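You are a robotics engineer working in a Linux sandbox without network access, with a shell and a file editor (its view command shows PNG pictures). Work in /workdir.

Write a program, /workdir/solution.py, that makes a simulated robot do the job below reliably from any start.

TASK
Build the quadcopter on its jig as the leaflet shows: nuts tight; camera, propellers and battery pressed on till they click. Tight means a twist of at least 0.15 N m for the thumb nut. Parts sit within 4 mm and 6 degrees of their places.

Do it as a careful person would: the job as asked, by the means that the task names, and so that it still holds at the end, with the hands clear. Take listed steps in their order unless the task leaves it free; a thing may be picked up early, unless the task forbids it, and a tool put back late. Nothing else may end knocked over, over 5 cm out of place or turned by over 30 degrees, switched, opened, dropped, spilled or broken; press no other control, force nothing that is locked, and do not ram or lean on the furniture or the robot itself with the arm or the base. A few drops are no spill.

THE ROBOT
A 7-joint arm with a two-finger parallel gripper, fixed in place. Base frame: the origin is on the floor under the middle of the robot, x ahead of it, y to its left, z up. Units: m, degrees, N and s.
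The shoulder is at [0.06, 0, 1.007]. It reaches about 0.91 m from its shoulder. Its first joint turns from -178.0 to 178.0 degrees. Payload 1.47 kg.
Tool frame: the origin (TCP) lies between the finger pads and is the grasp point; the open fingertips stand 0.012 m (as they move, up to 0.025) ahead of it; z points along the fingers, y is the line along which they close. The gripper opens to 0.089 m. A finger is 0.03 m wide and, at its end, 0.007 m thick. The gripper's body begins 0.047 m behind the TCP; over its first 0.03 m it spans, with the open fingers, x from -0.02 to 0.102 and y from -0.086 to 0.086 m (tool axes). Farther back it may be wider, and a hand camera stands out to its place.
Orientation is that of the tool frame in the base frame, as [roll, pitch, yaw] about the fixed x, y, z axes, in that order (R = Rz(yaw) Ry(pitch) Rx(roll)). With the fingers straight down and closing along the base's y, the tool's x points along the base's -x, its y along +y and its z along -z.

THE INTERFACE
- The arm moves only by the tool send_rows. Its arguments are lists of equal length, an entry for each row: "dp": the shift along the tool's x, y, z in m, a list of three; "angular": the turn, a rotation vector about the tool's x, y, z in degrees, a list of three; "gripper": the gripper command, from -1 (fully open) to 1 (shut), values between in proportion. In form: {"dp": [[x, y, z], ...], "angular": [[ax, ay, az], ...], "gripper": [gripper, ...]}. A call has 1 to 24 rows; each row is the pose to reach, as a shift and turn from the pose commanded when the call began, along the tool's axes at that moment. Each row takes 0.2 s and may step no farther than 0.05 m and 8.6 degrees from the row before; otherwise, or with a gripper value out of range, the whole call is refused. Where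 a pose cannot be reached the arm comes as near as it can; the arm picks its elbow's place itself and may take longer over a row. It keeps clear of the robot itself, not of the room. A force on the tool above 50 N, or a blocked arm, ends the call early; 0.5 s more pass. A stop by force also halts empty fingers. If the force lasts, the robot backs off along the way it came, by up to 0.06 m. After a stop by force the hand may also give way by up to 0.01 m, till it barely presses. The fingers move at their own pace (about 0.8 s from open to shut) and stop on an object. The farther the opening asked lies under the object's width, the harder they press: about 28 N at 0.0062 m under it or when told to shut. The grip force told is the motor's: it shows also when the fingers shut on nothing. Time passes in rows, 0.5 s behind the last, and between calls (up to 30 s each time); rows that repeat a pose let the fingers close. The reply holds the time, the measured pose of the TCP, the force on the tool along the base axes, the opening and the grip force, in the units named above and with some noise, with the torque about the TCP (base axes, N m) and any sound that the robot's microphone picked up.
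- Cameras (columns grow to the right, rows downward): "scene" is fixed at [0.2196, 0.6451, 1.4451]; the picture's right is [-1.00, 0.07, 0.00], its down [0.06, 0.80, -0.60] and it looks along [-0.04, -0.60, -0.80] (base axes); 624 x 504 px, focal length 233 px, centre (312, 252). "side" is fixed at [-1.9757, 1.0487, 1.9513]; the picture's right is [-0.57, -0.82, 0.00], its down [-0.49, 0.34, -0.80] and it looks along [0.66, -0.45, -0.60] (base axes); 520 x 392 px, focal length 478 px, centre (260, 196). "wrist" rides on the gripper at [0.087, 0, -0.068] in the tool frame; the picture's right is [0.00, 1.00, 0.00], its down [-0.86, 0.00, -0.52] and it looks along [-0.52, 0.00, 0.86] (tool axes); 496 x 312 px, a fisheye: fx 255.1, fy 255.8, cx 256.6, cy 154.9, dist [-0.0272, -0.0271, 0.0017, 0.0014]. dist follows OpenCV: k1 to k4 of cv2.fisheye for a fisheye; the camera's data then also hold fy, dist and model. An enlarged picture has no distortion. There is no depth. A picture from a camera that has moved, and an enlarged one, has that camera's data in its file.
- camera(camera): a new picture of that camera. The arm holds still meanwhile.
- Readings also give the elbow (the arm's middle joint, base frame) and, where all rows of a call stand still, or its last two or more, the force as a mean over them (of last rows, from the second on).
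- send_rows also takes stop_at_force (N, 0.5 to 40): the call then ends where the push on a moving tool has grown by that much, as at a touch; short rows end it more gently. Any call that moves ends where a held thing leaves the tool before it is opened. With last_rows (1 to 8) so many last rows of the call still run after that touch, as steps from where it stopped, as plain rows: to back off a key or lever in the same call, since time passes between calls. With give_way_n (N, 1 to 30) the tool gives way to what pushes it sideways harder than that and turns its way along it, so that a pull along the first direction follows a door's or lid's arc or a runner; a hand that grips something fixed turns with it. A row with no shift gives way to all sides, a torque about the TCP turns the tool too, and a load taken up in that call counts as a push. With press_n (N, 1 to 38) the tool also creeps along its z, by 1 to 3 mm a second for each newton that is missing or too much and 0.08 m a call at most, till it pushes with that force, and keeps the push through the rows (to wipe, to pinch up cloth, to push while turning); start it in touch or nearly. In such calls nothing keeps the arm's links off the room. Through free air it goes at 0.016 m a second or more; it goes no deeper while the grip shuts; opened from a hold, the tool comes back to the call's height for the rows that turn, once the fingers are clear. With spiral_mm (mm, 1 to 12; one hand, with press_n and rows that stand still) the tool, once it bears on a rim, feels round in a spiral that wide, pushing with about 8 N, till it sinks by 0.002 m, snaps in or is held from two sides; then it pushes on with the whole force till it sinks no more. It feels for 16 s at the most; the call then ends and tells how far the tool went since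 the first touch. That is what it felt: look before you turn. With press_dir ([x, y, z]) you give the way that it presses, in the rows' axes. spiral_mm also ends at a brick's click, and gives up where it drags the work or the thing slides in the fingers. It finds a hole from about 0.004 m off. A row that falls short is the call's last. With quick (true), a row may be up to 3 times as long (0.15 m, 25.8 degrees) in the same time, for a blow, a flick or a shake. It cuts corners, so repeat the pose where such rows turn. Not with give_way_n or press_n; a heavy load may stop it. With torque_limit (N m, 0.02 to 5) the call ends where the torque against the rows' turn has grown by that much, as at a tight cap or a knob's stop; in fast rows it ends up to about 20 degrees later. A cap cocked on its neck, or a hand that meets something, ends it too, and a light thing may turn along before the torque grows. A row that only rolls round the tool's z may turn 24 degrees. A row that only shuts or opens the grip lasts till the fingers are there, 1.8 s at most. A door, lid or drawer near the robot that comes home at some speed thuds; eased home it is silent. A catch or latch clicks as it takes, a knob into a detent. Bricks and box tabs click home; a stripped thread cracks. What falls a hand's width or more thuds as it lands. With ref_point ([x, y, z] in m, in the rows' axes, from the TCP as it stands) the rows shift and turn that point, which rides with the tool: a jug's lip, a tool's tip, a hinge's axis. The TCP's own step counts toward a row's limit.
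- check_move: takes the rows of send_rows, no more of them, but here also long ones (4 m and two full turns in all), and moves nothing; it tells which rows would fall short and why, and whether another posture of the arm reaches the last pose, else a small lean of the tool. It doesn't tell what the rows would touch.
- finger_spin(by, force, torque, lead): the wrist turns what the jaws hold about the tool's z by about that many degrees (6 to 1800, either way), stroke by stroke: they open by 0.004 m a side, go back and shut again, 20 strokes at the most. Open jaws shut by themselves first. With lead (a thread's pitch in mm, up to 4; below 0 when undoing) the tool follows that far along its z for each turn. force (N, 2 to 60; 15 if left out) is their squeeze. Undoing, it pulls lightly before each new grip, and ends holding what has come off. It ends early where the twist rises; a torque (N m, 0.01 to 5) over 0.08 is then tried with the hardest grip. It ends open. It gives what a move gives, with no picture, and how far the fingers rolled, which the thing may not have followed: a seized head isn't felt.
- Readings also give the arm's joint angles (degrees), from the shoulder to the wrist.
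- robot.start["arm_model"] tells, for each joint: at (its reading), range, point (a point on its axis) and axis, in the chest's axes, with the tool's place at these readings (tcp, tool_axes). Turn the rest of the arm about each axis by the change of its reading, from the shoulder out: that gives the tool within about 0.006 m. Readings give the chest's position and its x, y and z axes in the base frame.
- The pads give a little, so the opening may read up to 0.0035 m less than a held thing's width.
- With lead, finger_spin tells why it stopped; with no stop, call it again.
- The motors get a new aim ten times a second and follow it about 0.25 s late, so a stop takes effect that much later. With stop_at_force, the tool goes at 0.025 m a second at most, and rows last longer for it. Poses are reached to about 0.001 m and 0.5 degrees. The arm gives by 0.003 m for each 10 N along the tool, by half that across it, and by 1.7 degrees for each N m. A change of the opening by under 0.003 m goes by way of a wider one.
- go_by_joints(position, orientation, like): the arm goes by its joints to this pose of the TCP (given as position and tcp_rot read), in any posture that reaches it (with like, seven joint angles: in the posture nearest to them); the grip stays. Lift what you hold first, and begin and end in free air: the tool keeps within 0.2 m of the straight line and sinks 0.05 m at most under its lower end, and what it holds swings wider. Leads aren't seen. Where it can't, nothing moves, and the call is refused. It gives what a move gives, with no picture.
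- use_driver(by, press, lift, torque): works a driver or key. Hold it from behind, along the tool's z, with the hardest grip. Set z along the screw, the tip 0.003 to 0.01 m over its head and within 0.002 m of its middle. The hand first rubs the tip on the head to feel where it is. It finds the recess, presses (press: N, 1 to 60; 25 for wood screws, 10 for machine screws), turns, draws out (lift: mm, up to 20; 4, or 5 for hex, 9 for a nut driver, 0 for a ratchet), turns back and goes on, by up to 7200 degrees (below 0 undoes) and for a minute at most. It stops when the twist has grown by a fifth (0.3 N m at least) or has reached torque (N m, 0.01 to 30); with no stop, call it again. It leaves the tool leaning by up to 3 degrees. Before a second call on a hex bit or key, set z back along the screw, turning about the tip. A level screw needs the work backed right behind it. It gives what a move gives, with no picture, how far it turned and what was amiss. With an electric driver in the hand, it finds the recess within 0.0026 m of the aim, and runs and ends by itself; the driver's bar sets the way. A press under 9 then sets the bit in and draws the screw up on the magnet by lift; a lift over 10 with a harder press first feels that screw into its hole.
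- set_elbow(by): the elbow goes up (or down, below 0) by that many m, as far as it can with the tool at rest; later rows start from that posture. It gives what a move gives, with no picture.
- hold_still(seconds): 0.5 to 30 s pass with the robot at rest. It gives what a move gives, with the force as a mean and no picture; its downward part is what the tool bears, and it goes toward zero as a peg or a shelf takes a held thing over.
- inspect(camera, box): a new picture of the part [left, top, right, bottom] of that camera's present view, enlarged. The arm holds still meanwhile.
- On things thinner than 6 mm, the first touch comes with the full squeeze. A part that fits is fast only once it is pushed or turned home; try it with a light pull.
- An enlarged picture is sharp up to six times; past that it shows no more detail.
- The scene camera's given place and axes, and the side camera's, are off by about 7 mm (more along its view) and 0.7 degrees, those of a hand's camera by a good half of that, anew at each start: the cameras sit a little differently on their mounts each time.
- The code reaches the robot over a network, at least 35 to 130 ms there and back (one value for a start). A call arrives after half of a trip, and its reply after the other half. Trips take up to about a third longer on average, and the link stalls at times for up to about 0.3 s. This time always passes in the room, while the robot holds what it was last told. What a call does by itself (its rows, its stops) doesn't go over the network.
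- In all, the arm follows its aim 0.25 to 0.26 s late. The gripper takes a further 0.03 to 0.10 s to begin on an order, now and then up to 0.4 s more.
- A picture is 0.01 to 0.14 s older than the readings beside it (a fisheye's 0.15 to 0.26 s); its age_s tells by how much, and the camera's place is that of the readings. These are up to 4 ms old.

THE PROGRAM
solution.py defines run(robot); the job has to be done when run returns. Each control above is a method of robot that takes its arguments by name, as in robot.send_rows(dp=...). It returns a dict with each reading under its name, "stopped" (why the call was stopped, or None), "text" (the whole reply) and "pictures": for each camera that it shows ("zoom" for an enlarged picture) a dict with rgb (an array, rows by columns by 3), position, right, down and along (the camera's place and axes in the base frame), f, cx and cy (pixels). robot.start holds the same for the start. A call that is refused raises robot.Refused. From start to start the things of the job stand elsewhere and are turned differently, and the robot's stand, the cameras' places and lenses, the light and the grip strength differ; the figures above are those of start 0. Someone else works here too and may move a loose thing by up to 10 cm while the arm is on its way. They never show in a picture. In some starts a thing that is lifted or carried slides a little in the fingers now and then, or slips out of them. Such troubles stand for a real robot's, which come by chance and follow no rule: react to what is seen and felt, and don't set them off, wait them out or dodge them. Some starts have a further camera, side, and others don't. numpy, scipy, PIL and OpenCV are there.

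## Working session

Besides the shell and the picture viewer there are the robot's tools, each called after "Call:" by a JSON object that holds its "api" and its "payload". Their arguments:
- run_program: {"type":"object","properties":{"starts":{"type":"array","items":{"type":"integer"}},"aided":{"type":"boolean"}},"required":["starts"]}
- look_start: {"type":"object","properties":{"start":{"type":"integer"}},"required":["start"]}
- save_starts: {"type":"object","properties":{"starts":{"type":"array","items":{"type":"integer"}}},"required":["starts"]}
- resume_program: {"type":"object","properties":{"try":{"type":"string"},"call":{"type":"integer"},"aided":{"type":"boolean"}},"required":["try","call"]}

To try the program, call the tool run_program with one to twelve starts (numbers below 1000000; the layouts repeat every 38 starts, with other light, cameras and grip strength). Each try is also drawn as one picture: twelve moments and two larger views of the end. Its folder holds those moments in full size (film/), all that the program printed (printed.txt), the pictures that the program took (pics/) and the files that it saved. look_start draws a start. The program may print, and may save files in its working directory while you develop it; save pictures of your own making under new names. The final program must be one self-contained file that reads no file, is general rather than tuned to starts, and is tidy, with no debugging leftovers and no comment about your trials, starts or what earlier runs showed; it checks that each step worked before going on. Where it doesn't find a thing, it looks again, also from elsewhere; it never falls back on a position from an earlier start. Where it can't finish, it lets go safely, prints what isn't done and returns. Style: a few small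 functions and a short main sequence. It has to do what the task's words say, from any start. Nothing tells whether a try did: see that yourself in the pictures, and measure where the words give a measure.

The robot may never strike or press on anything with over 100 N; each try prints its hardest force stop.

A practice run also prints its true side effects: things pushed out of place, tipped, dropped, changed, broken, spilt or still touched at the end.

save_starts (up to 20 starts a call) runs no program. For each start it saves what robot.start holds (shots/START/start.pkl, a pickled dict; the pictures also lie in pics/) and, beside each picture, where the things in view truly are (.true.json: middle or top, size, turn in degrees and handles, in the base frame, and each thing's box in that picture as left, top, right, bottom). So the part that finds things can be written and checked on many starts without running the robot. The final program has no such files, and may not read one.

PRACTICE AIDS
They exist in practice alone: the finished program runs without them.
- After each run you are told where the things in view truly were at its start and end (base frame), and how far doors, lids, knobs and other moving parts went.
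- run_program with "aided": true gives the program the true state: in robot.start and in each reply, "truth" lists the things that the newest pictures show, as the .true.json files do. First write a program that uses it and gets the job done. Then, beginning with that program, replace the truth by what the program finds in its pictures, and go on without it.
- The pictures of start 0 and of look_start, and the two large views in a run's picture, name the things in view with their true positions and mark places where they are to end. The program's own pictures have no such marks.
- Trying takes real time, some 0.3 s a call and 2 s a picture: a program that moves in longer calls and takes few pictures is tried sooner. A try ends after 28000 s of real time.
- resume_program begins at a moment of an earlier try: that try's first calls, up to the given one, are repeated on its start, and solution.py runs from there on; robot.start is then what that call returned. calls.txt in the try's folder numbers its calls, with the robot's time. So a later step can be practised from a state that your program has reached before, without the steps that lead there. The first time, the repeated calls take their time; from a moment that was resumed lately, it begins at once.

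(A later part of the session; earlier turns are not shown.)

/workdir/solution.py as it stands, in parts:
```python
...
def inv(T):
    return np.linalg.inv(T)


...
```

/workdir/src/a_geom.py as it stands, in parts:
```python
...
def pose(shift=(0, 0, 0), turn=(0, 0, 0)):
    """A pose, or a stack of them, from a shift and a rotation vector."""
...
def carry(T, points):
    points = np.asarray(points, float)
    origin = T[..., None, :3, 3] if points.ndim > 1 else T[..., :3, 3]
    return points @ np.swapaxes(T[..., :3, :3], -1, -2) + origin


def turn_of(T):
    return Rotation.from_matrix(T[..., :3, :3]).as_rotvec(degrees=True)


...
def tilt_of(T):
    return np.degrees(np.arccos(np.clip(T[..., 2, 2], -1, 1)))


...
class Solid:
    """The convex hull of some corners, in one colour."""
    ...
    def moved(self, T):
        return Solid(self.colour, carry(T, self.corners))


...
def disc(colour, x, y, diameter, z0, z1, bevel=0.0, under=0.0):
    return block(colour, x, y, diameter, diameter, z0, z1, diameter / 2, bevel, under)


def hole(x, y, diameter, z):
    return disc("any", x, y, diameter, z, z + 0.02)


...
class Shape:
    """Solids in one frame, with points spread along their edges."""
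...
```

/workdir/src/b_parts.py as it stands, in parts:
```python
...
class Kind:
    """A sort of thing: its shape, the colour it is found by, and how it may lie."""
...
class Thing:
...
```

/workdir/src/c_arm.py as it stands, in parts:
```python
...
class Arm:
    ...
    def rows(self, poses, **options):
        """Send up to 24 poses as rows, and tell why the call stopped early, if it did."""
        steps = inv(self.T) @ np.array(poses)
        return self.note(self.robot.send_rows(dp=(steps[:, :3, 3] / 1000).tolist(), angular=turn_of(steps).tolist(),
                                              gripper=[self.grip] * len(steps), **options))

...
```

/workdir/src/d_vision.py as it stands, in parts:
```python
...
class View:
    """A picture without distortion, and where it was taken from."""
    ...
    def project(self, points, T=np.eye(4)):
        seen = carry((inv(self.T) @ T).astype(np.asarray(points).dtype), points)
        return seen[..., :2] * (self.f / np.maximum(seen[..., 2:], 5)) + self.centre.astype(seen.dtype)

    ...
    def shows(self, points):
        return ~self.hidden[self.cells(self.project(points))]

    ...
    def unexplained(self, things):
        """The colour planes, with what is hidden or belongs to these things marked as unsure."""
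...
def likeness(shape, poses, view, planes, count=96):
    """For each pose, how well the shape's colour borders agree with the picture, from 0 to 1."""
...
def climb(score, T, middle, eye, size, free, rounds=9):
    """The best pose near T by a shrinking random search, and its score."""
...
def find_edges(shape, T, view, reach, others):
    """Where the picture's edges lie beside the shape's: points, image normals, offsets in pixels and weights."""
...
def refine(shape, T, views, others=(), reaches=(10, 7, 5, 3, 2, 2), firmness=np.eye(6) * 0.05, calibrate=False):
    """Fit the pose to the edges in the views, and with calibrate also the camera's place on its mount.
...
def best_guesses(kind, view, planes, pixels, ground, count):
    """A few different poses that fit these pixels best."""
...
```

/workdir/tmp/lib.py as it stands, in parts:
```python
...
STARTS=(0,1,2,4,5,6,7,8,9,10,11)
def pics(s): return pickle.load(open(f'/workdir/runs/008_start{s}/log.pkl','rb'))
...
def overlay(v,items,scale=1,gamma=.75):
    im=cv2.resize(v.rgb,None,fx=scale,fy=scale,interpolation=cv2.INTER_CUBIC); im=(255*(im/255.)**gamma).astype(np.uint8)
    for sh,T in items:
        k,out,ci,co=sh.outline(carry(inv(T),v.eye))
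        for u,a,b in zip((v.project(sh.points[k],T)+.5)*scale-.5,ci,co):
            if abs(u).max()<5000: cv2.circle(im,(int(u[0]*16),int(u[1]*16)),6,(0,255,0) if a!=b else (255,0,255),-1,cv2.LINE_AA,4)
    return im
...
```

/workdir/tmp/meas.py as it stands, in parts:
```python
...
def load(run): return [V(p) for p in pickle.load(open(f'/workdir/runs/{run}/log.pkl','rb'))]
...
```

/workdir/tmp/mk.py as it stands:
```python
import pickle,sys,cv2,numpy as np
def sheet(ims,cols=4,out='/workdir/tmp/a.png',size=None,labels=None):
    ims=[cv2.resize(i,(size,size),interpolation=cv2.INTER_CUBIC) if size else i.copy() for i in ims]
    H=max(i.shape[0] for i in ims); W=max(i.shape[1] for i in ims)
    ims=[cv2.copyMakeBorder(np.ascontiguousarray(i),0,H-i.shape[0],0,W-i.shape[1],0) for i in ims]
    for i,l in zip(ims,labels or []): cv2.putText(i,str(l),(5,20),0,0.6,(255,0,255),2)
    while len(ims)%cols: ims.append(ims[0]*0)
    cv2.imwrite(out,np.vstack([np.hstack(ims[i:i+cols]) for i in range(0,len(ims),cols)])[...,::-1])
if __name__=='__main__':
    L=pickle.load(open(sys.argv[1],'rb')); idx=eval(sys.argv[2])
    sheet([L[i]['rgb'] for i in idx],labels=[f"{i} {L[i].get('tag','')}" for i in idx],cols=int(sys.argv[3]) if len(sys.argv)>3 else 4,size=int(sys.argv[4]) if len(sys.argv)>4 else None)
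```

View /workdir/tmp/a.png

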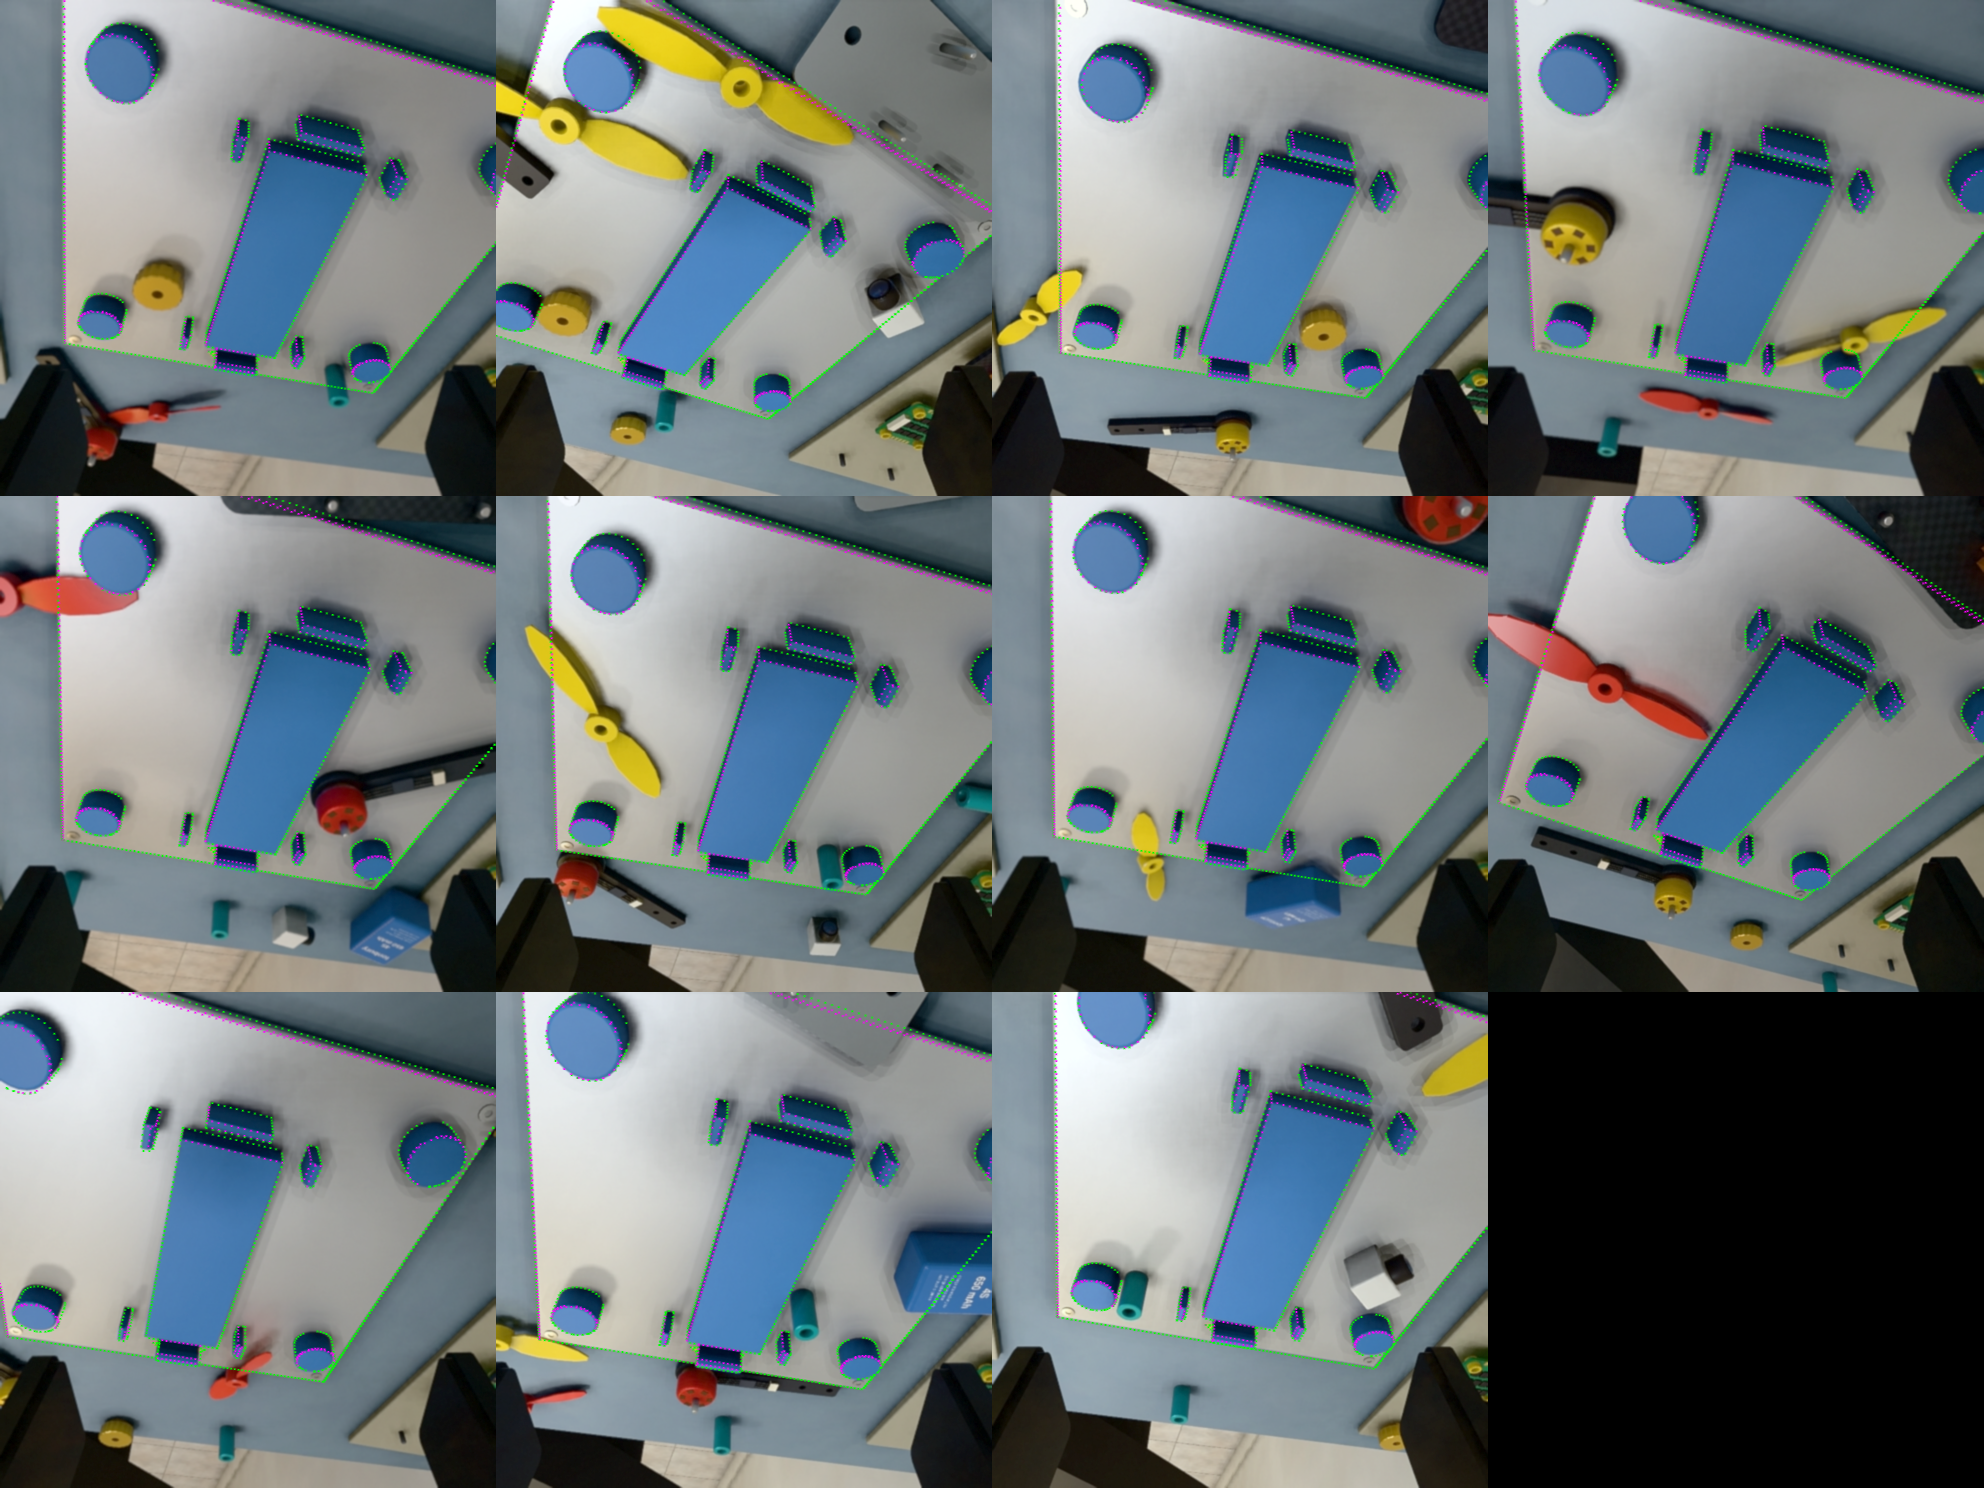

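```bash
cd /workdir/tmp && cat > t3.py <<'E'
from lib import *
cal=pickle.load(open('cal.pkl','rb'))
for s in (0,1,6,9,10):
    L=pics(s); T,X,g=cal[s]; print('start',s,T[:3,3])
    for i,p in enumerate(L):
        v=View(p,g,X)
        if v.shows(carry(T,JIG.shape.skin)).mean()<.55: continue
        P,n,o,w=find_edges(JIG.shape,T,v,3,[]); k=w>.2
        T1,q,_=refine(JIG.shape,T,[v],reaches=(5,3,2,2),firmness=np.eye(6)*1e-3)
        P,n,o1,w1=find_edges(JIG.shape,T1,v,3,[]); k1=w1>.2
        d=(T1-T)[:3,3]
        print('  ',i,p['tag'],'med %.2f mean %.2f -> %.2f %.2f'%(np.median(abs(o[k])),np.median(o[k]),np.median(abs(o1[k1])),np.median(o1[k1])),'base',d,'cam',d@v.T[:3,:3],turn_of(T1@inv(T)),'dist %.0f'%np.linalg.norm(v.eye-T[:3,3]))
E
python3 t3.py
```

```text
start 0 [462.21 329.42 748.53]
   0 wide med 0.37 mean 0.02 -> 0.12 0.04 base [ 0.17 -1.27  0.49] cam [ 1.02  0.74 -0.55] [-0.11  1.1   0.04] dist 489
   1 fish med 0.71 mean -0.49 -> 0.19 0.04 base [ 0.31  0.1  -8.12] cam [0.12 0.44 8.12] [-0.05  1.51 -0.04] dist 489
   2 jig med 0.40 mean 0.11 -> 0.27 -0.02 base [-0.17  0.08  0.16] cam [-0.18  0.1  -0.14] [-0.25 -0.28  0.01] dist 307
   3 jig med 0.27 mean -0.03 -> 0.23 0.00 base [ 0.06 -0.14 -0.11] cam [-0.06  0.07  0.16] [ 0.02 -0.04  0.05] dist 233
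   4 jig med 0.41 mean 0.02 -> 0.27 0.04 base [-0.05  0.03 -0.19] cam [ 0.04 -0.17  0.09] [-0.1   0.12 -0.02] dist 275
   5 jig med 0.30 mean -0.03 -> 0.24 -0.10 base [0.07 0.09 0.22] cam [ 0.02  0.07 -0.24] [0.03 0.14 0.01] dist 219
   6 jig med 0.43 mean -0.13 -> 0.24 -0.04 base [0.24 0.14 0.01] cam [-0.14 -0.24 -0.06] [-0.28 -0.03  0.02] dist 221
   7 jig med 0.35 mean -0.06 -> 0.30 -0.06 base [-0.05 -0.18  0.32] cam [ 0.    0.08 -0.37] [-0.21  0.01  0.03] dist 285
   11 survey med 1.48 mean 0.79 -> 0.27 0.00 base [-1.15  0.29 -0.41] cam [0.84 0.86 0.35] [-0.52  0.19 -0.05] dist 341
start 1 [429.04 363.51 749.37]
   0 wide med 0.17 mean 0.04 -> 0.15 0.08 base [ 0.15 -0.57 -0.87] cam [0.51 0.37 0.84] [0.44 0.9  0.1 ] dist 478
   1 fish med 0.93 mean -0.78 -> 0.21 0.07 base [ 0.45  1.04 -9.34] cam [-0.46 -0.21  9.39] [0.45 0.21 0.01] dist 478
   2 jig med 0.31 mean -0.02 -> 0.30 -0.03 base [-0.02 -0.05 -0.06] cam [0.02 0.04 0.07] [-0.15 -0.14  0.04] dist 302
   3 jig med 0.26 mean -0.04 -> 0.16 -0.06 base [0.08 0.26 0.12] cam [ 0.24 -0.05 -0.17] [-0.04  0.07 -0.05] dist 221
   4 jig med 0.26 mean 0.01 -> 0.23 -0.06 base [-0.44 -0.07  0.38] cam [ 0.05  0.02 -0.58] [-0.    0.19 -0.08] dist 244
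   5 jig med 0.33 mean 0.04 -> 0.20 -0.05 base [-0.15  0.07  0.33] cam [-0.16  0.21 -0.26] [ 0.05 -0.01 -0.01] dist 223
   6 jig med 0.32 mean -0.09 -> 0.23 -0.05 base [-0.06 -0.05 -0.08] cam [0.05 0.05 0.09] [-0.04 -0.33  0.04] dist 219
   7 jig med 0.60 mean -0.09 -> 0.30 -0.09 base [ 0.2  -0.07  0.28] cam [-0.21  0.18 -0.22] [-0.29 -0.1  -0.02] dist 267
   10 survey med 0.85 mean 0.33 -> 0.16 -0.00 base [-0.42 -0.42  0.63] cam [ 0.6  -0.06 -0.63] [ 0.07 -0.12  0.06] dist 360
   11 survey med 0.63 mean -0.02 -> 0.21 -0.01 base [0.39 0.08 0.09] cam [-0.38 -0.13 -0.08] [-0.17 -0.54  0.09] dist 328
start 6 [463.97 328.37 749.05]
   0 wide med 0.28 mean 0.07 -> 0.11 0.06 base [-0.21 -0.81 -0.29] cam [0.43 0.75 0.22] [-0.01  0.69  0.1 ] dist 487
   1 fish med 0.66 mean -0.42 -> 0.18 0.07 base [-0.26  0.79 -9.04] cam [-0.71  0.46  9.03] [0.26 1.59 0.1 ] dist 487
   2 jig med 0.32 mean -0.07 -> 0.29 -0.03 base [-0.08  0.08 -0.3 ] cam [-0.11 -0.05  0.3 ] [-0.15 -0.24  0.05] dist 305
   3 jig med 0.42 mean 0.04 -> 0.21 -0.02 base [ 0.2  -0.18  0.01] cam [0.02 0.24 0.11] [-0.05 -0.12 -0.05] dist 233
   4 jig med 0.40 mean 0.09 -> 0.26 -0.01 base [-0.13  0.07  0.06] cam [ 0.1  -0.02 -0.12] [ 0.2  -0.06 -0.04] dist 274
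   5 jig med 0.27 mean -0.04 -> 0.17 -0.07 base [-0.13  0.03 -0.1 ] cam [-0.13 -0.04  0.09] [-0.05 -0.06 -0.01] dist 215
   6 jig med 0.31 mean -0.06 -> 0.22 -0.05 base [ 0.01 -0.11  0.01] cam [ 0.11 -0.01 -0.01] [-0.1  -0.08  0.04] dist 220
   7 jig med 0.29 mean -0.01 -> 0.28 -0.04 base [-0.03 -0.21  0.31] cam [-0.02  0.05 -0.38] [-0.1  -0.06  0.02] dist 285
   11 survey med 0.42 mean 0.04 -> 0.23 0.02 base [0.21 0.29 0.43] cam [-0.33  0.11 -0.44] [-0.11 -0.31  0.05] dist 343
start 9 [463.71 327.71 748.37]
   0 wide med 0.20 mean 0.07 -> 0.11 0.06 base [-0.2  -0.53 -0.05] cam [0.37 0.43 0.02] [0.04 0.9  0.12] dist 487
   1 fish med 0.84 mean -0.72 -> 0.18 0.05 base [ 0.52  0.65 -8.9 ] cam [-0.34  0.05  8.93] [-1.11 -0.26  0.02] dist 487
   2 jig med 0.44 mean -0.04 -> 0.29 -0.10 base [-0.13  0.02 -0.01] cam [-0.08  0.1   0.03] [-0.29 -0.27  0.04] dist 309
   3 jig med 0.37 mean 0.08 -> 0.19 -0.07 base [-0.13  0.23  0.15] cam [ 0.06 -0.16 -0.25] [-0.11 -0.2   0.02] dist 221
   4 jig med 0.53 mean -0.01 -> 0.23 -0.04 base [0.22 0.2  0.28] cam [0.14 0.38 0.02] [0.15 0.03 0.02] dist 259
   5 jig med 0.95 mean -0.10 -> 0.19 -0.06 base [ 0.01  0.53 -0.05] cam [-0.27 -0.37 -0.28] [-0.06 -0.14 -0.45] dist 216
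   6 jig med 0.34 mean -0.14 -> 0.26 -0.09 base [-0.08 -0.04 -0.24] cam [0.04 0.04 0.25] [-0.24 -0.08  0.03] dist 225
   7 jig med 0.45 mean -0.17 -> 0.29 -0.04 base [-0.02 -0.05 -0.24] cam [ 0.   -0.2   0.14] [-0.17  0.04  0.09] dist 292
   10 survey med 0.39 mean 0.07 -> 0.23 0.01 base [-0.36 -0.13  0.79] cam [ 0.29  0.16 -0.81] [0.06 0.18 0.05] dist 370
start 10 [462.93 329.36 748.46]
   0 wide med 0.22 mean 0.04 -> 0.15 0.06 base [ 0.18 -0.67 -0.18] cam [0.6  0.36 0.15] [-0.02  0.53 -0.03] dist 477
   1 fish med 0.75 mean -0.51 -> 0.18 0.05 base [ 0.35  0.47 -8.29] cam [-0.16  0.19  8.3 ] [-0.2   0.74 -0.03] dist 477
   2 jig med 0.31 mean 0.02 -> 0.27 -0.02 base [-0.11  0.02 -0.4 ] cam [-0.1  -0.02  0.4 ] [-0.27 -0.21  0.04] dist 296
   3 jig med 0.32 mean 0.14 -> 0.20 0.00 base [-0.23 -0.05  0.21] cam [-0.19 -0.02 -0.25] [ 0.03 -0.12  0.06] dist 219
   4 jig med 0.30 mean 0.03 -> 0.25 -0.00 base [0.05 0.13 0.06] cam [0.11 0.1  0.02] [ 0.05 -0.03 -0.  ] dist 261
   5 jig med 0.41 mean -0.08 -> 0.20 -0.07 base [ 0.24 -0.04 -0.01] cam [ 0.23 -0.07 -0.04] [-0.03 -0.01  0.01] dist 204
   6 jig med 0.27 mean -0.05 -> 0.21 -0.05 base [-0.09  0.15 -0.17] cam [-0.15  0.06  0.18] [-0.24 -0.1   0.01] dist 209
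   7 jig med 0.33 mean -0.09 -> 0.25 -0.05 base [ 0.03  0.05 -0.09] cam [-0.02 -0.02  0.11] [-0.03 -0.13  0.03] dist 274
   11 survey med 0.56 mean 0.15 -> 0.20 -0.03 base [-0.36  0.16 -0.59] cam [0.22 0.38 0.55] [-0.45  0.11 -0.02] dist 331
```

```bash
cd /workdir/tmp && cat > t4.py <<'E'
from lib import *
L=pics(1); B=pickle.load(open('../runs/006_start5/log.pkl','rb')); A=pickle.load(open('../runs/007_start2/log.pkl','rb'))
G=lambda i:(255*(i/255.)**.65).astype(np.uint8)
ims=[G(L[28]['rgb'][20:220,130:330]),G(L[29]['rgb'][60:260,0:200]),G(L[27]['rgb'][20:380,70:430]),G(L[22]['rgb'][60:460,50:450]),G(L[23]['rgb'][80:380,110:410]),G(L[33]['rgb'][60:420,40:400])]+[G(B[i]['rgb']) for i in (4,5,6,7,10,11)]
sheet(ims,4,size=490)
E
python3 t4.py
```

```text
(no output)
```

View /workdir/tmp/a.png

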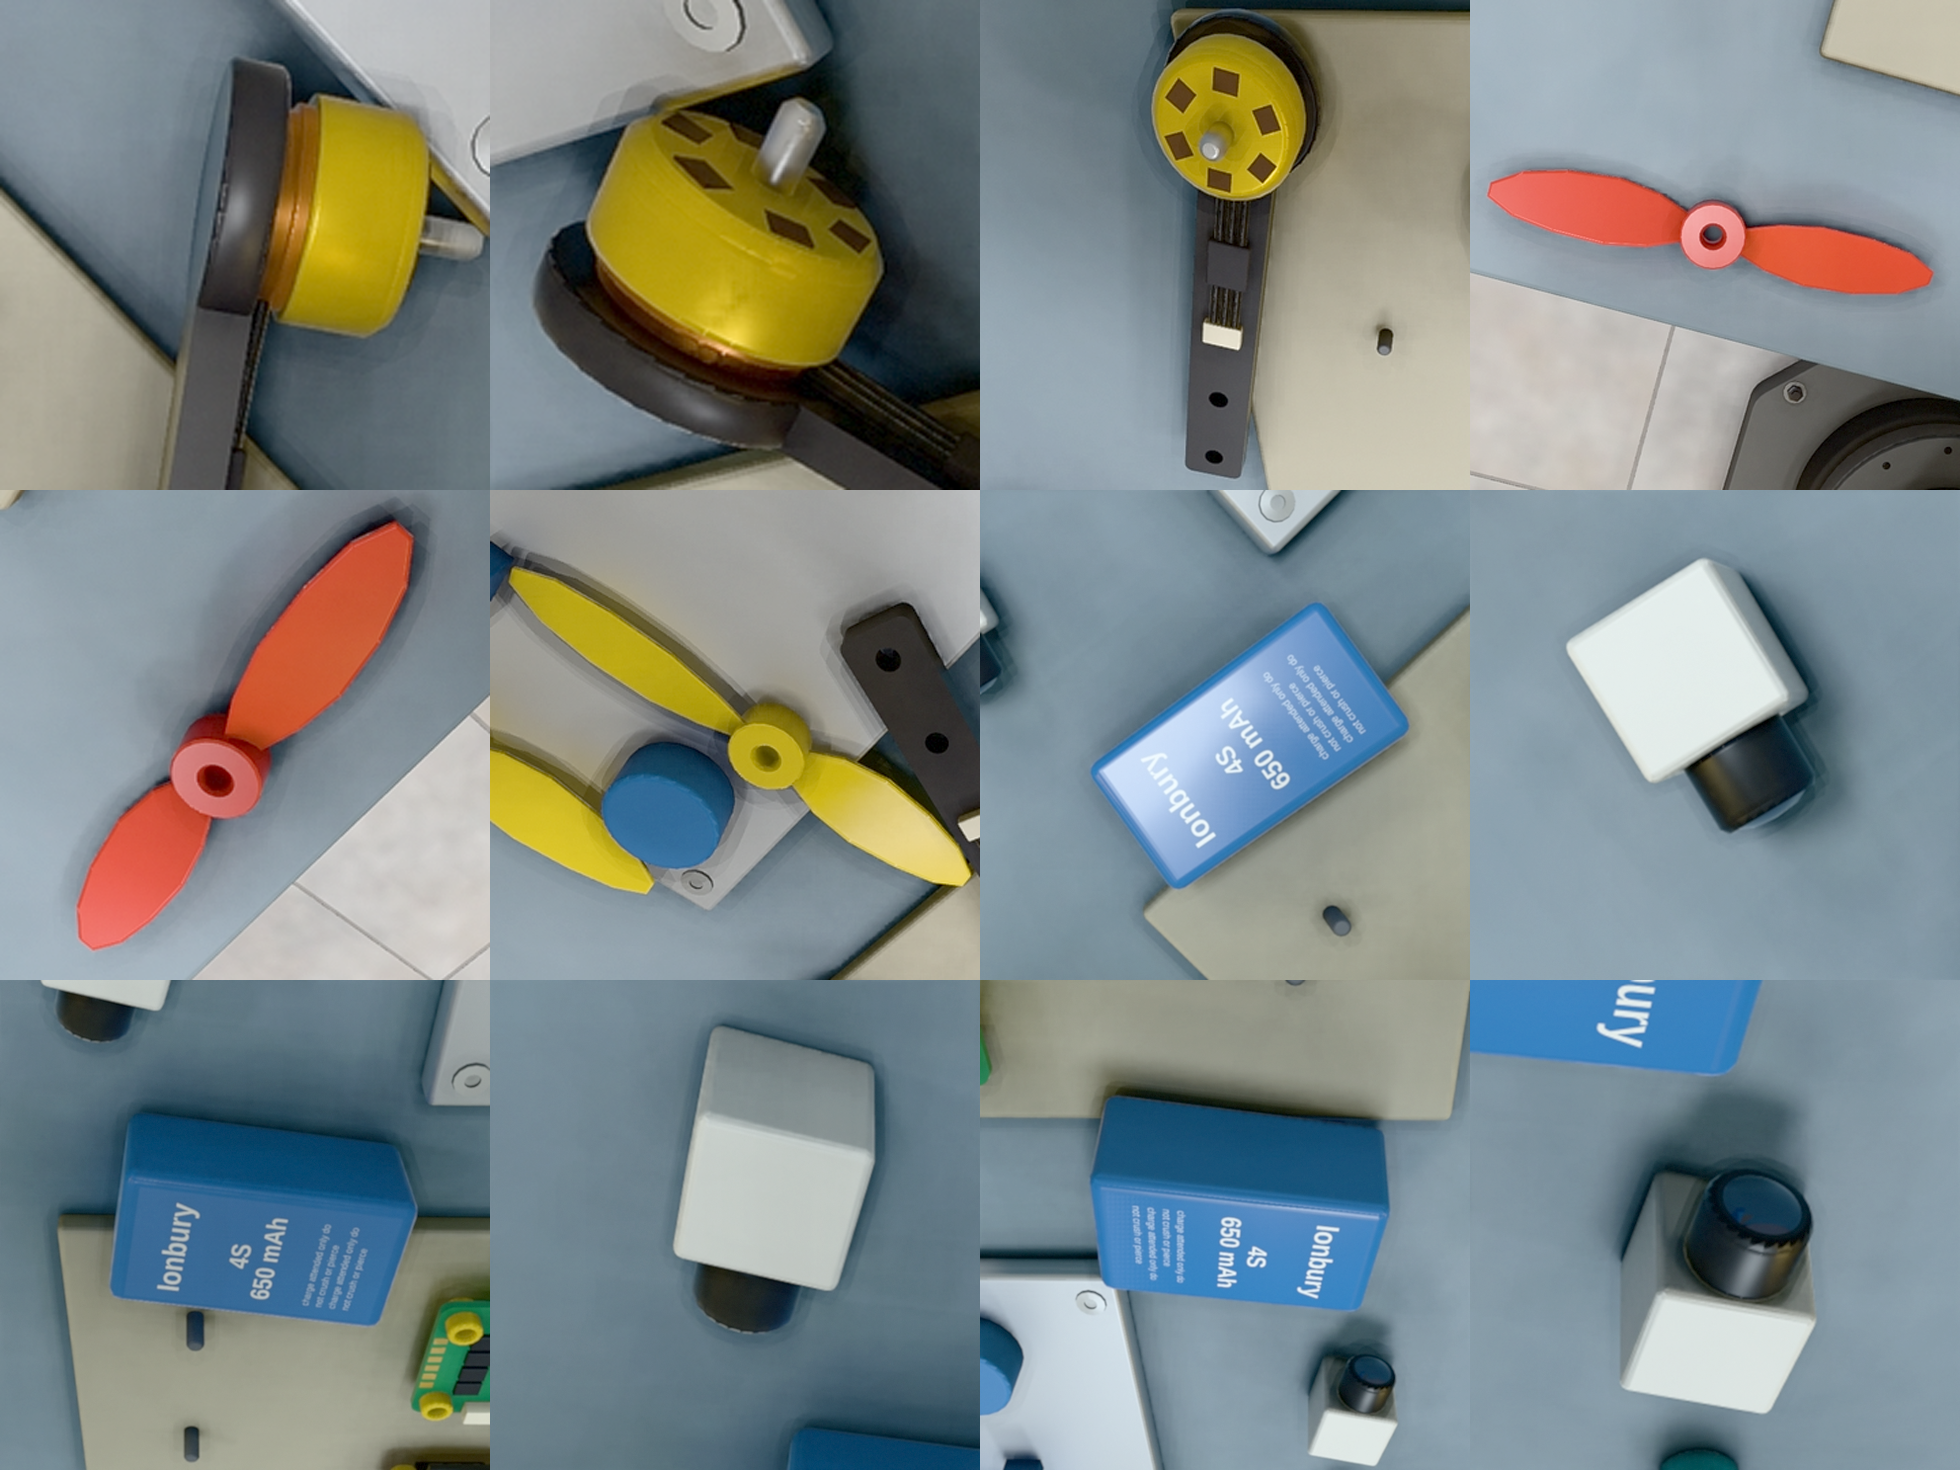

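```bash
cd /workdir/tmp && cat > pf.py <<'E'
from lib import *
import functools
cal=pickle.load(open('cal.pkl','rb'))
block=functools.lru_cache(None)(block); disc=functools.lru_cache(None)(disc)
def pfit(build,par,free,inst,Rs=(8,5,4,3,2,2,2),F=np.eye(6)*.02):
    """inst: list of [T, views, variant]"""
    par=dict(par); nud=pose(np.eye(6)[:,:3]*1e-3,np.eye(6)[:,3:]*1e-3)
    for R in Rs:
        cache={}
        for var in {i[2] for i in inst}:
            sh=Shape(build(par,var)); e0=np.vstack([s.edges for s in sh.solids]); ln=np.linalg.norm(e0[:,1]-e0[:,0],axis=1); rc=np.cumsum(ln)
            mk=np.arange(.3,rc[-1],math.sqrt(sh.radius)/5); k=np.searchsorted(rc,mk); fr=(rc[k]-mk)/ln[k]; dP=[]
            for n in free:
                e=np.vstack([s.edges for s in build({**par,n:par[n]+1e-3},var)])
                d=(e[k,1]+(e[k,0]-e[k,1])*fr[:,None]-sh.points)/1e-3 if len(e)==len(e0) else sh.points*0
                if not d.any() or abs(d).max()>30: print('topo',n); d=d*0
                dP.append(d)
            cache[var]=sh,np.array(dP).reshape(len(free),len(sh.points),3),scipy.spatial.cKDTree(sh.points)
        n=len(free); N=n+6*len(inst); rows=[]
        for i,(T,vs,var) in enumerate(inst):
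            sh,dP,tree=cache[var]
            for v in vs:
                P,nm,o,w=find_edges(sh,T,v,R,[])
                if not len(P): continue
                k=tree.query(carry(inv(T),P))[1]; u=v.project(P); J=np.zeros((len(P),N))
                J[:,n+6*i:n+6*i+6]=np.sum((v.project(P,T@nud@inv(T))-u)*nm,2).T*1e3
                if n: J[:,:n]=np.sum((v.project(sh.points[k]+1e-3*dP[:,k],T)-u)*nm,2).T*1e3
                rows.append((J,o,w))
        J,o,w=[np.concatenate(x) for x in zip(*rows)]; x=np.zeros(N); H0=scipy.linalg.block_diag(np.eye(n)*R*R*.5,*[F+np.eye(6)*.02*R*R]*len(inst))
        for _ in range(6):
            t=w/(1+((o-J@x)/(.35*R))**2)**2; x=np.linalg.solve(J.T@(J*t[:,None])+H0,J.T@(t*o))
        for a,d in zip(free,x): par[a]+=d
        for i,it in enumerate(inst): d=x[n+6*i:n+6*i+6]; it[0]=it[0]@pose(d[:3],d[3:])
    print('med',np.median(abs(o[w>.2])).round(2),{a:round(float(par[a]),2) for a in free})
    return par
def arm_(p,c):
    return [block('black',-p['L']/2-5,0,p['L']-10,p['W'],0,6,r=2),disc('black',0,0,p['D'],0,6,bevel=.4),disc('steel',0,0,p['cd'],6,p['b0']),disc(c,0,0,p['bd'],p['b0'],p['b1'],bevel=p['bb']),
      disc('steel',0,0,p['sd'],p['b1'],p['sh'],bevel=p['sb']),block('white',p['wx'],0,p['wl'],p['ww'],6,p['wh']),hole(p['h1'],0,p['hd'],6),hole(p['h2'],0,p['hd'],6)]
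PA=dict(L=90,W=14,D=28,cd=21,b0=10,bd=23,b1=21.5,bb=1,sd=4,sh=30,sb=1,wx=-50,wl=5,ww=8,wh=8,h1=-85,h2=-67,hd=3.7)
XS=(5,10,16,23,30,37,43)
def prop_(p,c):
    s=1 if c=='red' else -1
    pts=[(x,p['%s%d'%(n,x)]*g) for x in XS for n,g in (('w',1),('w',-1))]+[(p['L'],p['wt']),(p['L'],-p['wt'])]
    B=carry(pose((0,0,p['z']),(s*p['pitch'],0,0)),[(x,y,z) for x,y in pts for z in (-p['t']/2,p['t']/2)])
    return [disc(c,0,0,p['D'],0,p['H'],bevel=.3),hole(0,0,p['hd'],p['H']),Solid(c,B),Solid(c,B*[-1,-1,1])]
PP=dict(w5=3,w10=5.2,w16=6.8,w23=7.5,w30=7.2,w37=6,w43=4.3,L=48,wt=1.3,z=4,pitch=0.01,t=1.2,D=12.5,H=8,hd=5)
def nut_(p,c): return [disc('gold',0,0,p['D'],0,p['H'],bevel=.4,under=.4),hole(0,0,p['hd'],p['H'])]
PN=dict(D=23,H=12.5,hd=5.5)
def sleeve_(p,c): return [disc('teal',0,0,p['D'],0,p['H'],bevel=.3,under=.3),hole(0,0,p['hd'],p['H'])]
PS=dict(D=11,H=24,hd=6.5)
def cam_(p,c): return [block('white',0,0,p['L'],p['W'],0,p['H'],r=.9,bevel=.5,under=.5),disc('black',0,0,p['D'],5,p['X'],bevel=.5).moved(pose((0,0,p['z']),(0,90,0)))]
PC=dict(L=19,W=19,H=20,D=13,X=19,z=13)
def bat_(p,c): return [block('blue',0,0,p['L'],p['W'],0,p['H'],r=2,bevel=1.2,under=1.2)]
PB=dict(L=54,W=30,H=26)
def locate(kind,vs,P=None,n=6000,z=743):
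    v=vs[0]; pls=[u.unexplained([Thing(JIG,u.jig)]) for u in vs]
    y,x=np.nonzero(pls[0][COLOURS.index(kind.key)]>150); px=np.column_stack([x,y])
    if P is not None: px=px[np.linalg.norm(px-v.project(P[None])[0],axis=1)<kind.shape.radius*v.f/np.linalg.norm(P-v.eye)]
    if len(px)<20: return None,0,0
    f=lambda Ts:np.mean([likeness(kind.shape,Ts,u,pl) for u,pl in zip(vs,pls)],0)
    r=[climb(f,T,kind.shape.middle,v.eye,3,(2,3,3,2),12) for T in best_guesses(kind,v,pls[0],px,lambda p:z,n)]
    T,sc=max(r,key=lambda r:r[1]); T,q,_=refine(kind.shape,T,vs); return T,sc,q
def views(s,L,idx):
    vs=[View(L[i],cal[s][2],cal[s][1]) for i in idx]
    for v in vs: v.jig=cal[s][0]
    return vs
def instances(word,build,par,key,starts=STARTS,most=14):
    inst=[]; kinds={}
    for s in starts:
        L=pics(s)
        for i in range(len(L)-1):
            if word in L[i]['tag'] and L[i+1]['tag']==L[i]['tag'] and np.allclose(L[i]['P'],L[i+1]['P']):
                c=L[i]['tag'].split()[0]; kind=kinds.setdefault(c,None) or Kind(c,build(par,c),key or c); kinds[c]=kind
                vs=views(s,L,(i,i+1)); t=time.time(); T,sc,q=locate(kind,vs,L[i]['P']); print(s,i,c,'%.2f %.2f tilt %.0f z %.1f t %.1f'%(sc,q,tilt_of(T),T[2,3],time.time()-t),end=' | ')
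                if q>.5 and sc>.55: inst.append([T,vs,c])
                if len(inst)>=most: return inst
    return inst
E
cat > t5.py <<'E'
from pf import *
ims=[]
for word,b,p,key,fix in (('arm',arm_,PA,None,('bb','sb')),('propeller',prop_,PP,None,()),('nut',nut_,PN,'gold',()),('sleeve',sleeve_,PS,'teal',())):
    inst=instances(word,b,p,key); print()
    p=pfit(b,p,[k for k in p if k not in fix],inst,Rs=(10,8,6,5,4,3,3,2,2,2))
    print([('%.1f'%i[0][2,3],'%.1f'%tilt_of(i[0])) for i in inst])
    ims+=[overlay(i[1][1],[(Shape(b(p,i[2])),i[0])]) for i in inst[:3]]
sheet(ims,4)
E
python3 t5.py
```

```text
0 20 yellow 0.72 0.60 tilt 13 z 744.4 t 0.4 | 0 24 red 0.72 0.63 tilt 3 z 745.1 t 0.7 | 0 30 yellow 0.73 0.66 tilt 10 z 742.5 t 0.4 | 0 32 red 0.77 0.65 tilt 7 z 741.1 t 0.4 | 1 24 red 0.75 0.65 tilt 5 z 742.9 t 0.4 | 1 26 yellow 0.73 0.60 tilt 1 z 746.5 t 0.3 | 1 28 yellow 0.49 0.25 tilt 7 z 735.7 t 0.4 | 1 30 red 0.75 0.66 tilt 2 z 747.9 t 0.5 | 2 20 red 0.76 0.63 tilt 7 z 743.4 t 0.4 | 2 24 red 0.66 0.44 tilt 11 z 745.2 t 0.4 | 2 28 yellow 0.70 0.63 tilt 1 z 746.1 t 0.5 | 2 36 yellow 0.76 0.64 tilt 0 z 740.5 t 0.4 | 4 22 yellow 0.64 0.59 tilt 1 z 745.6 t 0.4 | 4 26 red 0.76 0.62 tilt 4 z 739.5 t 0.4 | 4 28 red 0.73 0.55 tilt 6 z 741.6 t 0.3 | 4 30 yellow 0.70 0.64 tilt 0 z 748.1 t 0.5 | 
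med 0.33 {'L': 90.46, 'W': 14.07, 'D': 27.5, 'cd': 22.18, 'b0': 9.36, 'bd': 23.99, 'b1': 20.21, 'sd': 4.06, 'sh': 29.94, 'wx': -47.53, 'wl': 4.92, 'ww': 7.96, 'wh': 8.52, 'h1': -84.51, 'h2': -66.54, 'hd': 4.32}
[('743.4', '13.5'), ('745.1', '3.6'), ('743.4', '9.4'), ('740.8', '6.9'), ('743.7', '3.5'), ('746.9', '0.2'), ('748.1', '1.4'), ('743.3', '7.6'), ('746.4', '0.3'), ('740.5', '0.4'), ('745.7', '0.3'), ('740.7', '4.7'), ('741.9', '6.1'), ('748.2', '0.5')]
0 22 red 0.78 0.47 tilt 4 z 741.5 t 0.5 | 0 26 yellow 0.94 0.57 tilt 11 z 747.2 t 0.5 | 0 28 yellow 0.83 0.33 tilt 18 z 745.3 t 0.5 | 0 36 red 0.92 0.44 tilt 11 z 740.6 t 0.5 | 1 20 red 0.99 0.49 tilt 12 z 741.7 t 0.3 | 1 22 red 0.99 0.52 tilt 2 z 741.1 t 0.3 | 1 32 yellow 0.98 0.46 tilt 7 z 750.1 t 0.3 | 1 38 yellow 0.95 0.50 tilt 5 z 749.7 t 0.4 | 2 22 red 0.99 0.55 tilt 7 z 738.7 t 0.4 | 2 26 yellow 0.78 0.38 tilt 4 z 749.8 t 0.5 | 2 32 red 0.98 0.48 tilt 3 z 741.8 t 0.4 | 2 34 yellow 0.97 0.49 tilt 9 z 742.6 t 0.4 | 4 20 red 0.98 0.49 tilt 7 z 747.2 t 0.4 | 4 24 yellow 0.96 0.50 tilt 6 z 740.5 t 0.4 | 4 34 red 0.98 0.49 tilt 15 z 741.7 t 0.4 | 4 36 yellow 0.98 0.52 tilt 1 z 749.9 t 0.4 | 5 20 yellow 0.95 0.42 tilt 7 z 744.0 t 0.4 | 5 22 red 0.69 0.35 tilt 36 z 748.1 t 0.4 | 5 30 yellow 0.98 0.54 tilt 12 z 741.1 t 0.5 | 5 32 red 0.96 0.44 tilt 22 z 744.1 t 0.5 | 6 20 red 0.98 0.47 tilt 14 z 738.7 t 0.4 | 6 24 red 0.99 0.54 tilt 2 z 740.1 t 0.5 | 6 28 yellow 0.96 0.56 tilt 10 z 747.8 t 0.4 | 6 32 yellow 0.98 0.51 tilt 12 z 747.5 t 0.5 | 7 22 yellow 0.99 0.51 tilt 7 z 741.0 t 0.4 | 7 24 red 0.98 0.48 tilt 8 z 747.6 t 0.5 | 7 26 red 0.98 0.46 tilt 17 z 749.5 t 0.4 | 7 34 yellow 0.98 0.42 tilt 24 z 743.7 t 0.4 | 8 22 yellow 0.98 0.51 tilt 2 z 741.5 t 0.4 | 8 24 yellow 0.94 0.46 tilt 0 z 747.6 t 0.4 | 8 30 red 0.98 0.51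 tilt 20 z 742.9 t 0.5 | 8 32 red 0.96 0.49 tilt 13 z 747.8 t 0.4 | 9 20 yellow 0.64 0.40 tilt 9 z 741.6 t 0.4 | 9 22 red 0.97 0.54 tilt 9 z 742.6 t 0.4 | 9 28 yellow 0.96 0.50 tilt 15 z 746.1 t 0.5 | 9 36 red 0.98 0.48 tilt 23 z 751.1 t 0.3 | 10 22 yellow 0.97 0.54 tilt 9 z 745.9 t 0.4 | 
med 0.49 {'w5': 2.43, 'w10': 4.59, 'w16': 6.34, 'w23': 7.33, 'w30': 7.08, 'w37': 6.47, 'w43': 5.27, 'L': 48.2, 'wt': 2.48, 'z': 4.75, 'pitch': 17.95, 't': 0.11, 'D': 13.95, 'H': 8.55, 'hd': 5.48}
[('747.8', '1.4'), ('742.1', '0.9'), ('740.1', '0.3'), ('749.0', '1.0'), ('740.3', '2.3'), ('741.0', '0.4'), ('747.0', '1.2'), ('748.6', '1.0'), ('741.5', '2.5'), ('741.1', '2.2'), ('743.2', '15.3'), ('745.0', '1.5'), ('746.3', '5.4'), ('746.7', '1.9')]
0 34 thumb 0.96 0.47 tilt 7 z 748.3 t 0.6 | 1 36 thumb 0.96 0.52 tilt 3 z 749.5 t 0.3 | 2 38 thumb 0.96 0.48 tilt 7 z 748.4 t 0.3 | 4 44 thumb 0.96 0.37 tilt 2 z 748.3 t 0.3 | 5 44 thumb 0.95 0.41 tilt 4 z 741.1 t 0.3 | 6 44 thumb 0.93 0.39 tilt 5 z 740.4 t 0.4 | 8 38 thumb 0.94 0.52 tilt 4 z 741.3 t 0.3 | 9 40 thumb 0.84 0.27 tilt 18 z 741.5 t 0.3 | 10 44 thumb 0.86 0.42 tilt 3 z 740.6 t 0.3 | 11 40 thumb 0.96 0.39 tilt 15 z 742.9 t 0.4 | 
med 0.93 {'D': 23.63, 'H': 11.58, 'hd': 5.73}
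[('750.4', '0.7'), ('742.0', '1.1')]
0 38 spacer 0.95 0.37 tilt 2 z 748.1 t 0.4 | 0 44 spacer 0.95 0.37 tilt 1 z 741.8 t 0.4 | 1 34 spacer 0.96 0.36 tilt 2 z 741.4 t 0.4 | 1 42 spacer 0.95 0.50 tilt 2 z 741.5 t 0.3 | 2 30 spacer 0.95 0.42 tilt 2 z 740.2 t 0.4 | 2 44 spacer 0.93 0.38 tilt 1 z 746.8 t 0.3 | 4 32 spacer 0.96 0.38 tilt 2 z 739.1 t 0.3 | 4 40 spacer 0.94 0.35 tilt 2 z 747.4 t 0.3 | 5 34 spacer 0.96 0.44 tilt 1 z 740.5 t 0.3 | 5 36 spacer 0.95 0.32 tilt 2 z 740.7 t 0.3 | 6 38 spacer 0.94 0.41 tilt 2 z 747.9 t 0.4 | 6 40 spacer 0.66 0.29 tilt 40 z 742.1 t 0.5 | 7 32 spacer 0.97 0.43 tilt 2 z 741.0 t 0.4 | 7 40 spacer 0.95 0.38 tilt 2 z 740.4 t 0.4 | 8 40 spacer 0.95 0.44 tilt 2 z 741.8 t 0.4 | 8 44 spacer 0.95 0.35 tilt 2 z 741.6 t 0.4 | 9 32 spacer 0.96 0.44 tilt 1 z 740.3 t 0.4 | 9 38 spacer 0.96 0.46 tilt 2 z 740.1 t 0.4 | 10 36 spacer 0.96 0.41 tilt 2 z 740.7 t 0.4 | 10 38 spacer 0.92 0.48 tilt 0 z 748.1 t 0.5 | 11 28 spacer 0.94 0.43 tilt 0 z 749.7 t 0.6 | 11 32 spacer 0.96 0.41 tilt 1 z 739.9 t 0.5 | 
med 0.38 {'D': 11.89, 'H': 23.81, 'hd': 6.72}
[('740.7', '0.4')]
```

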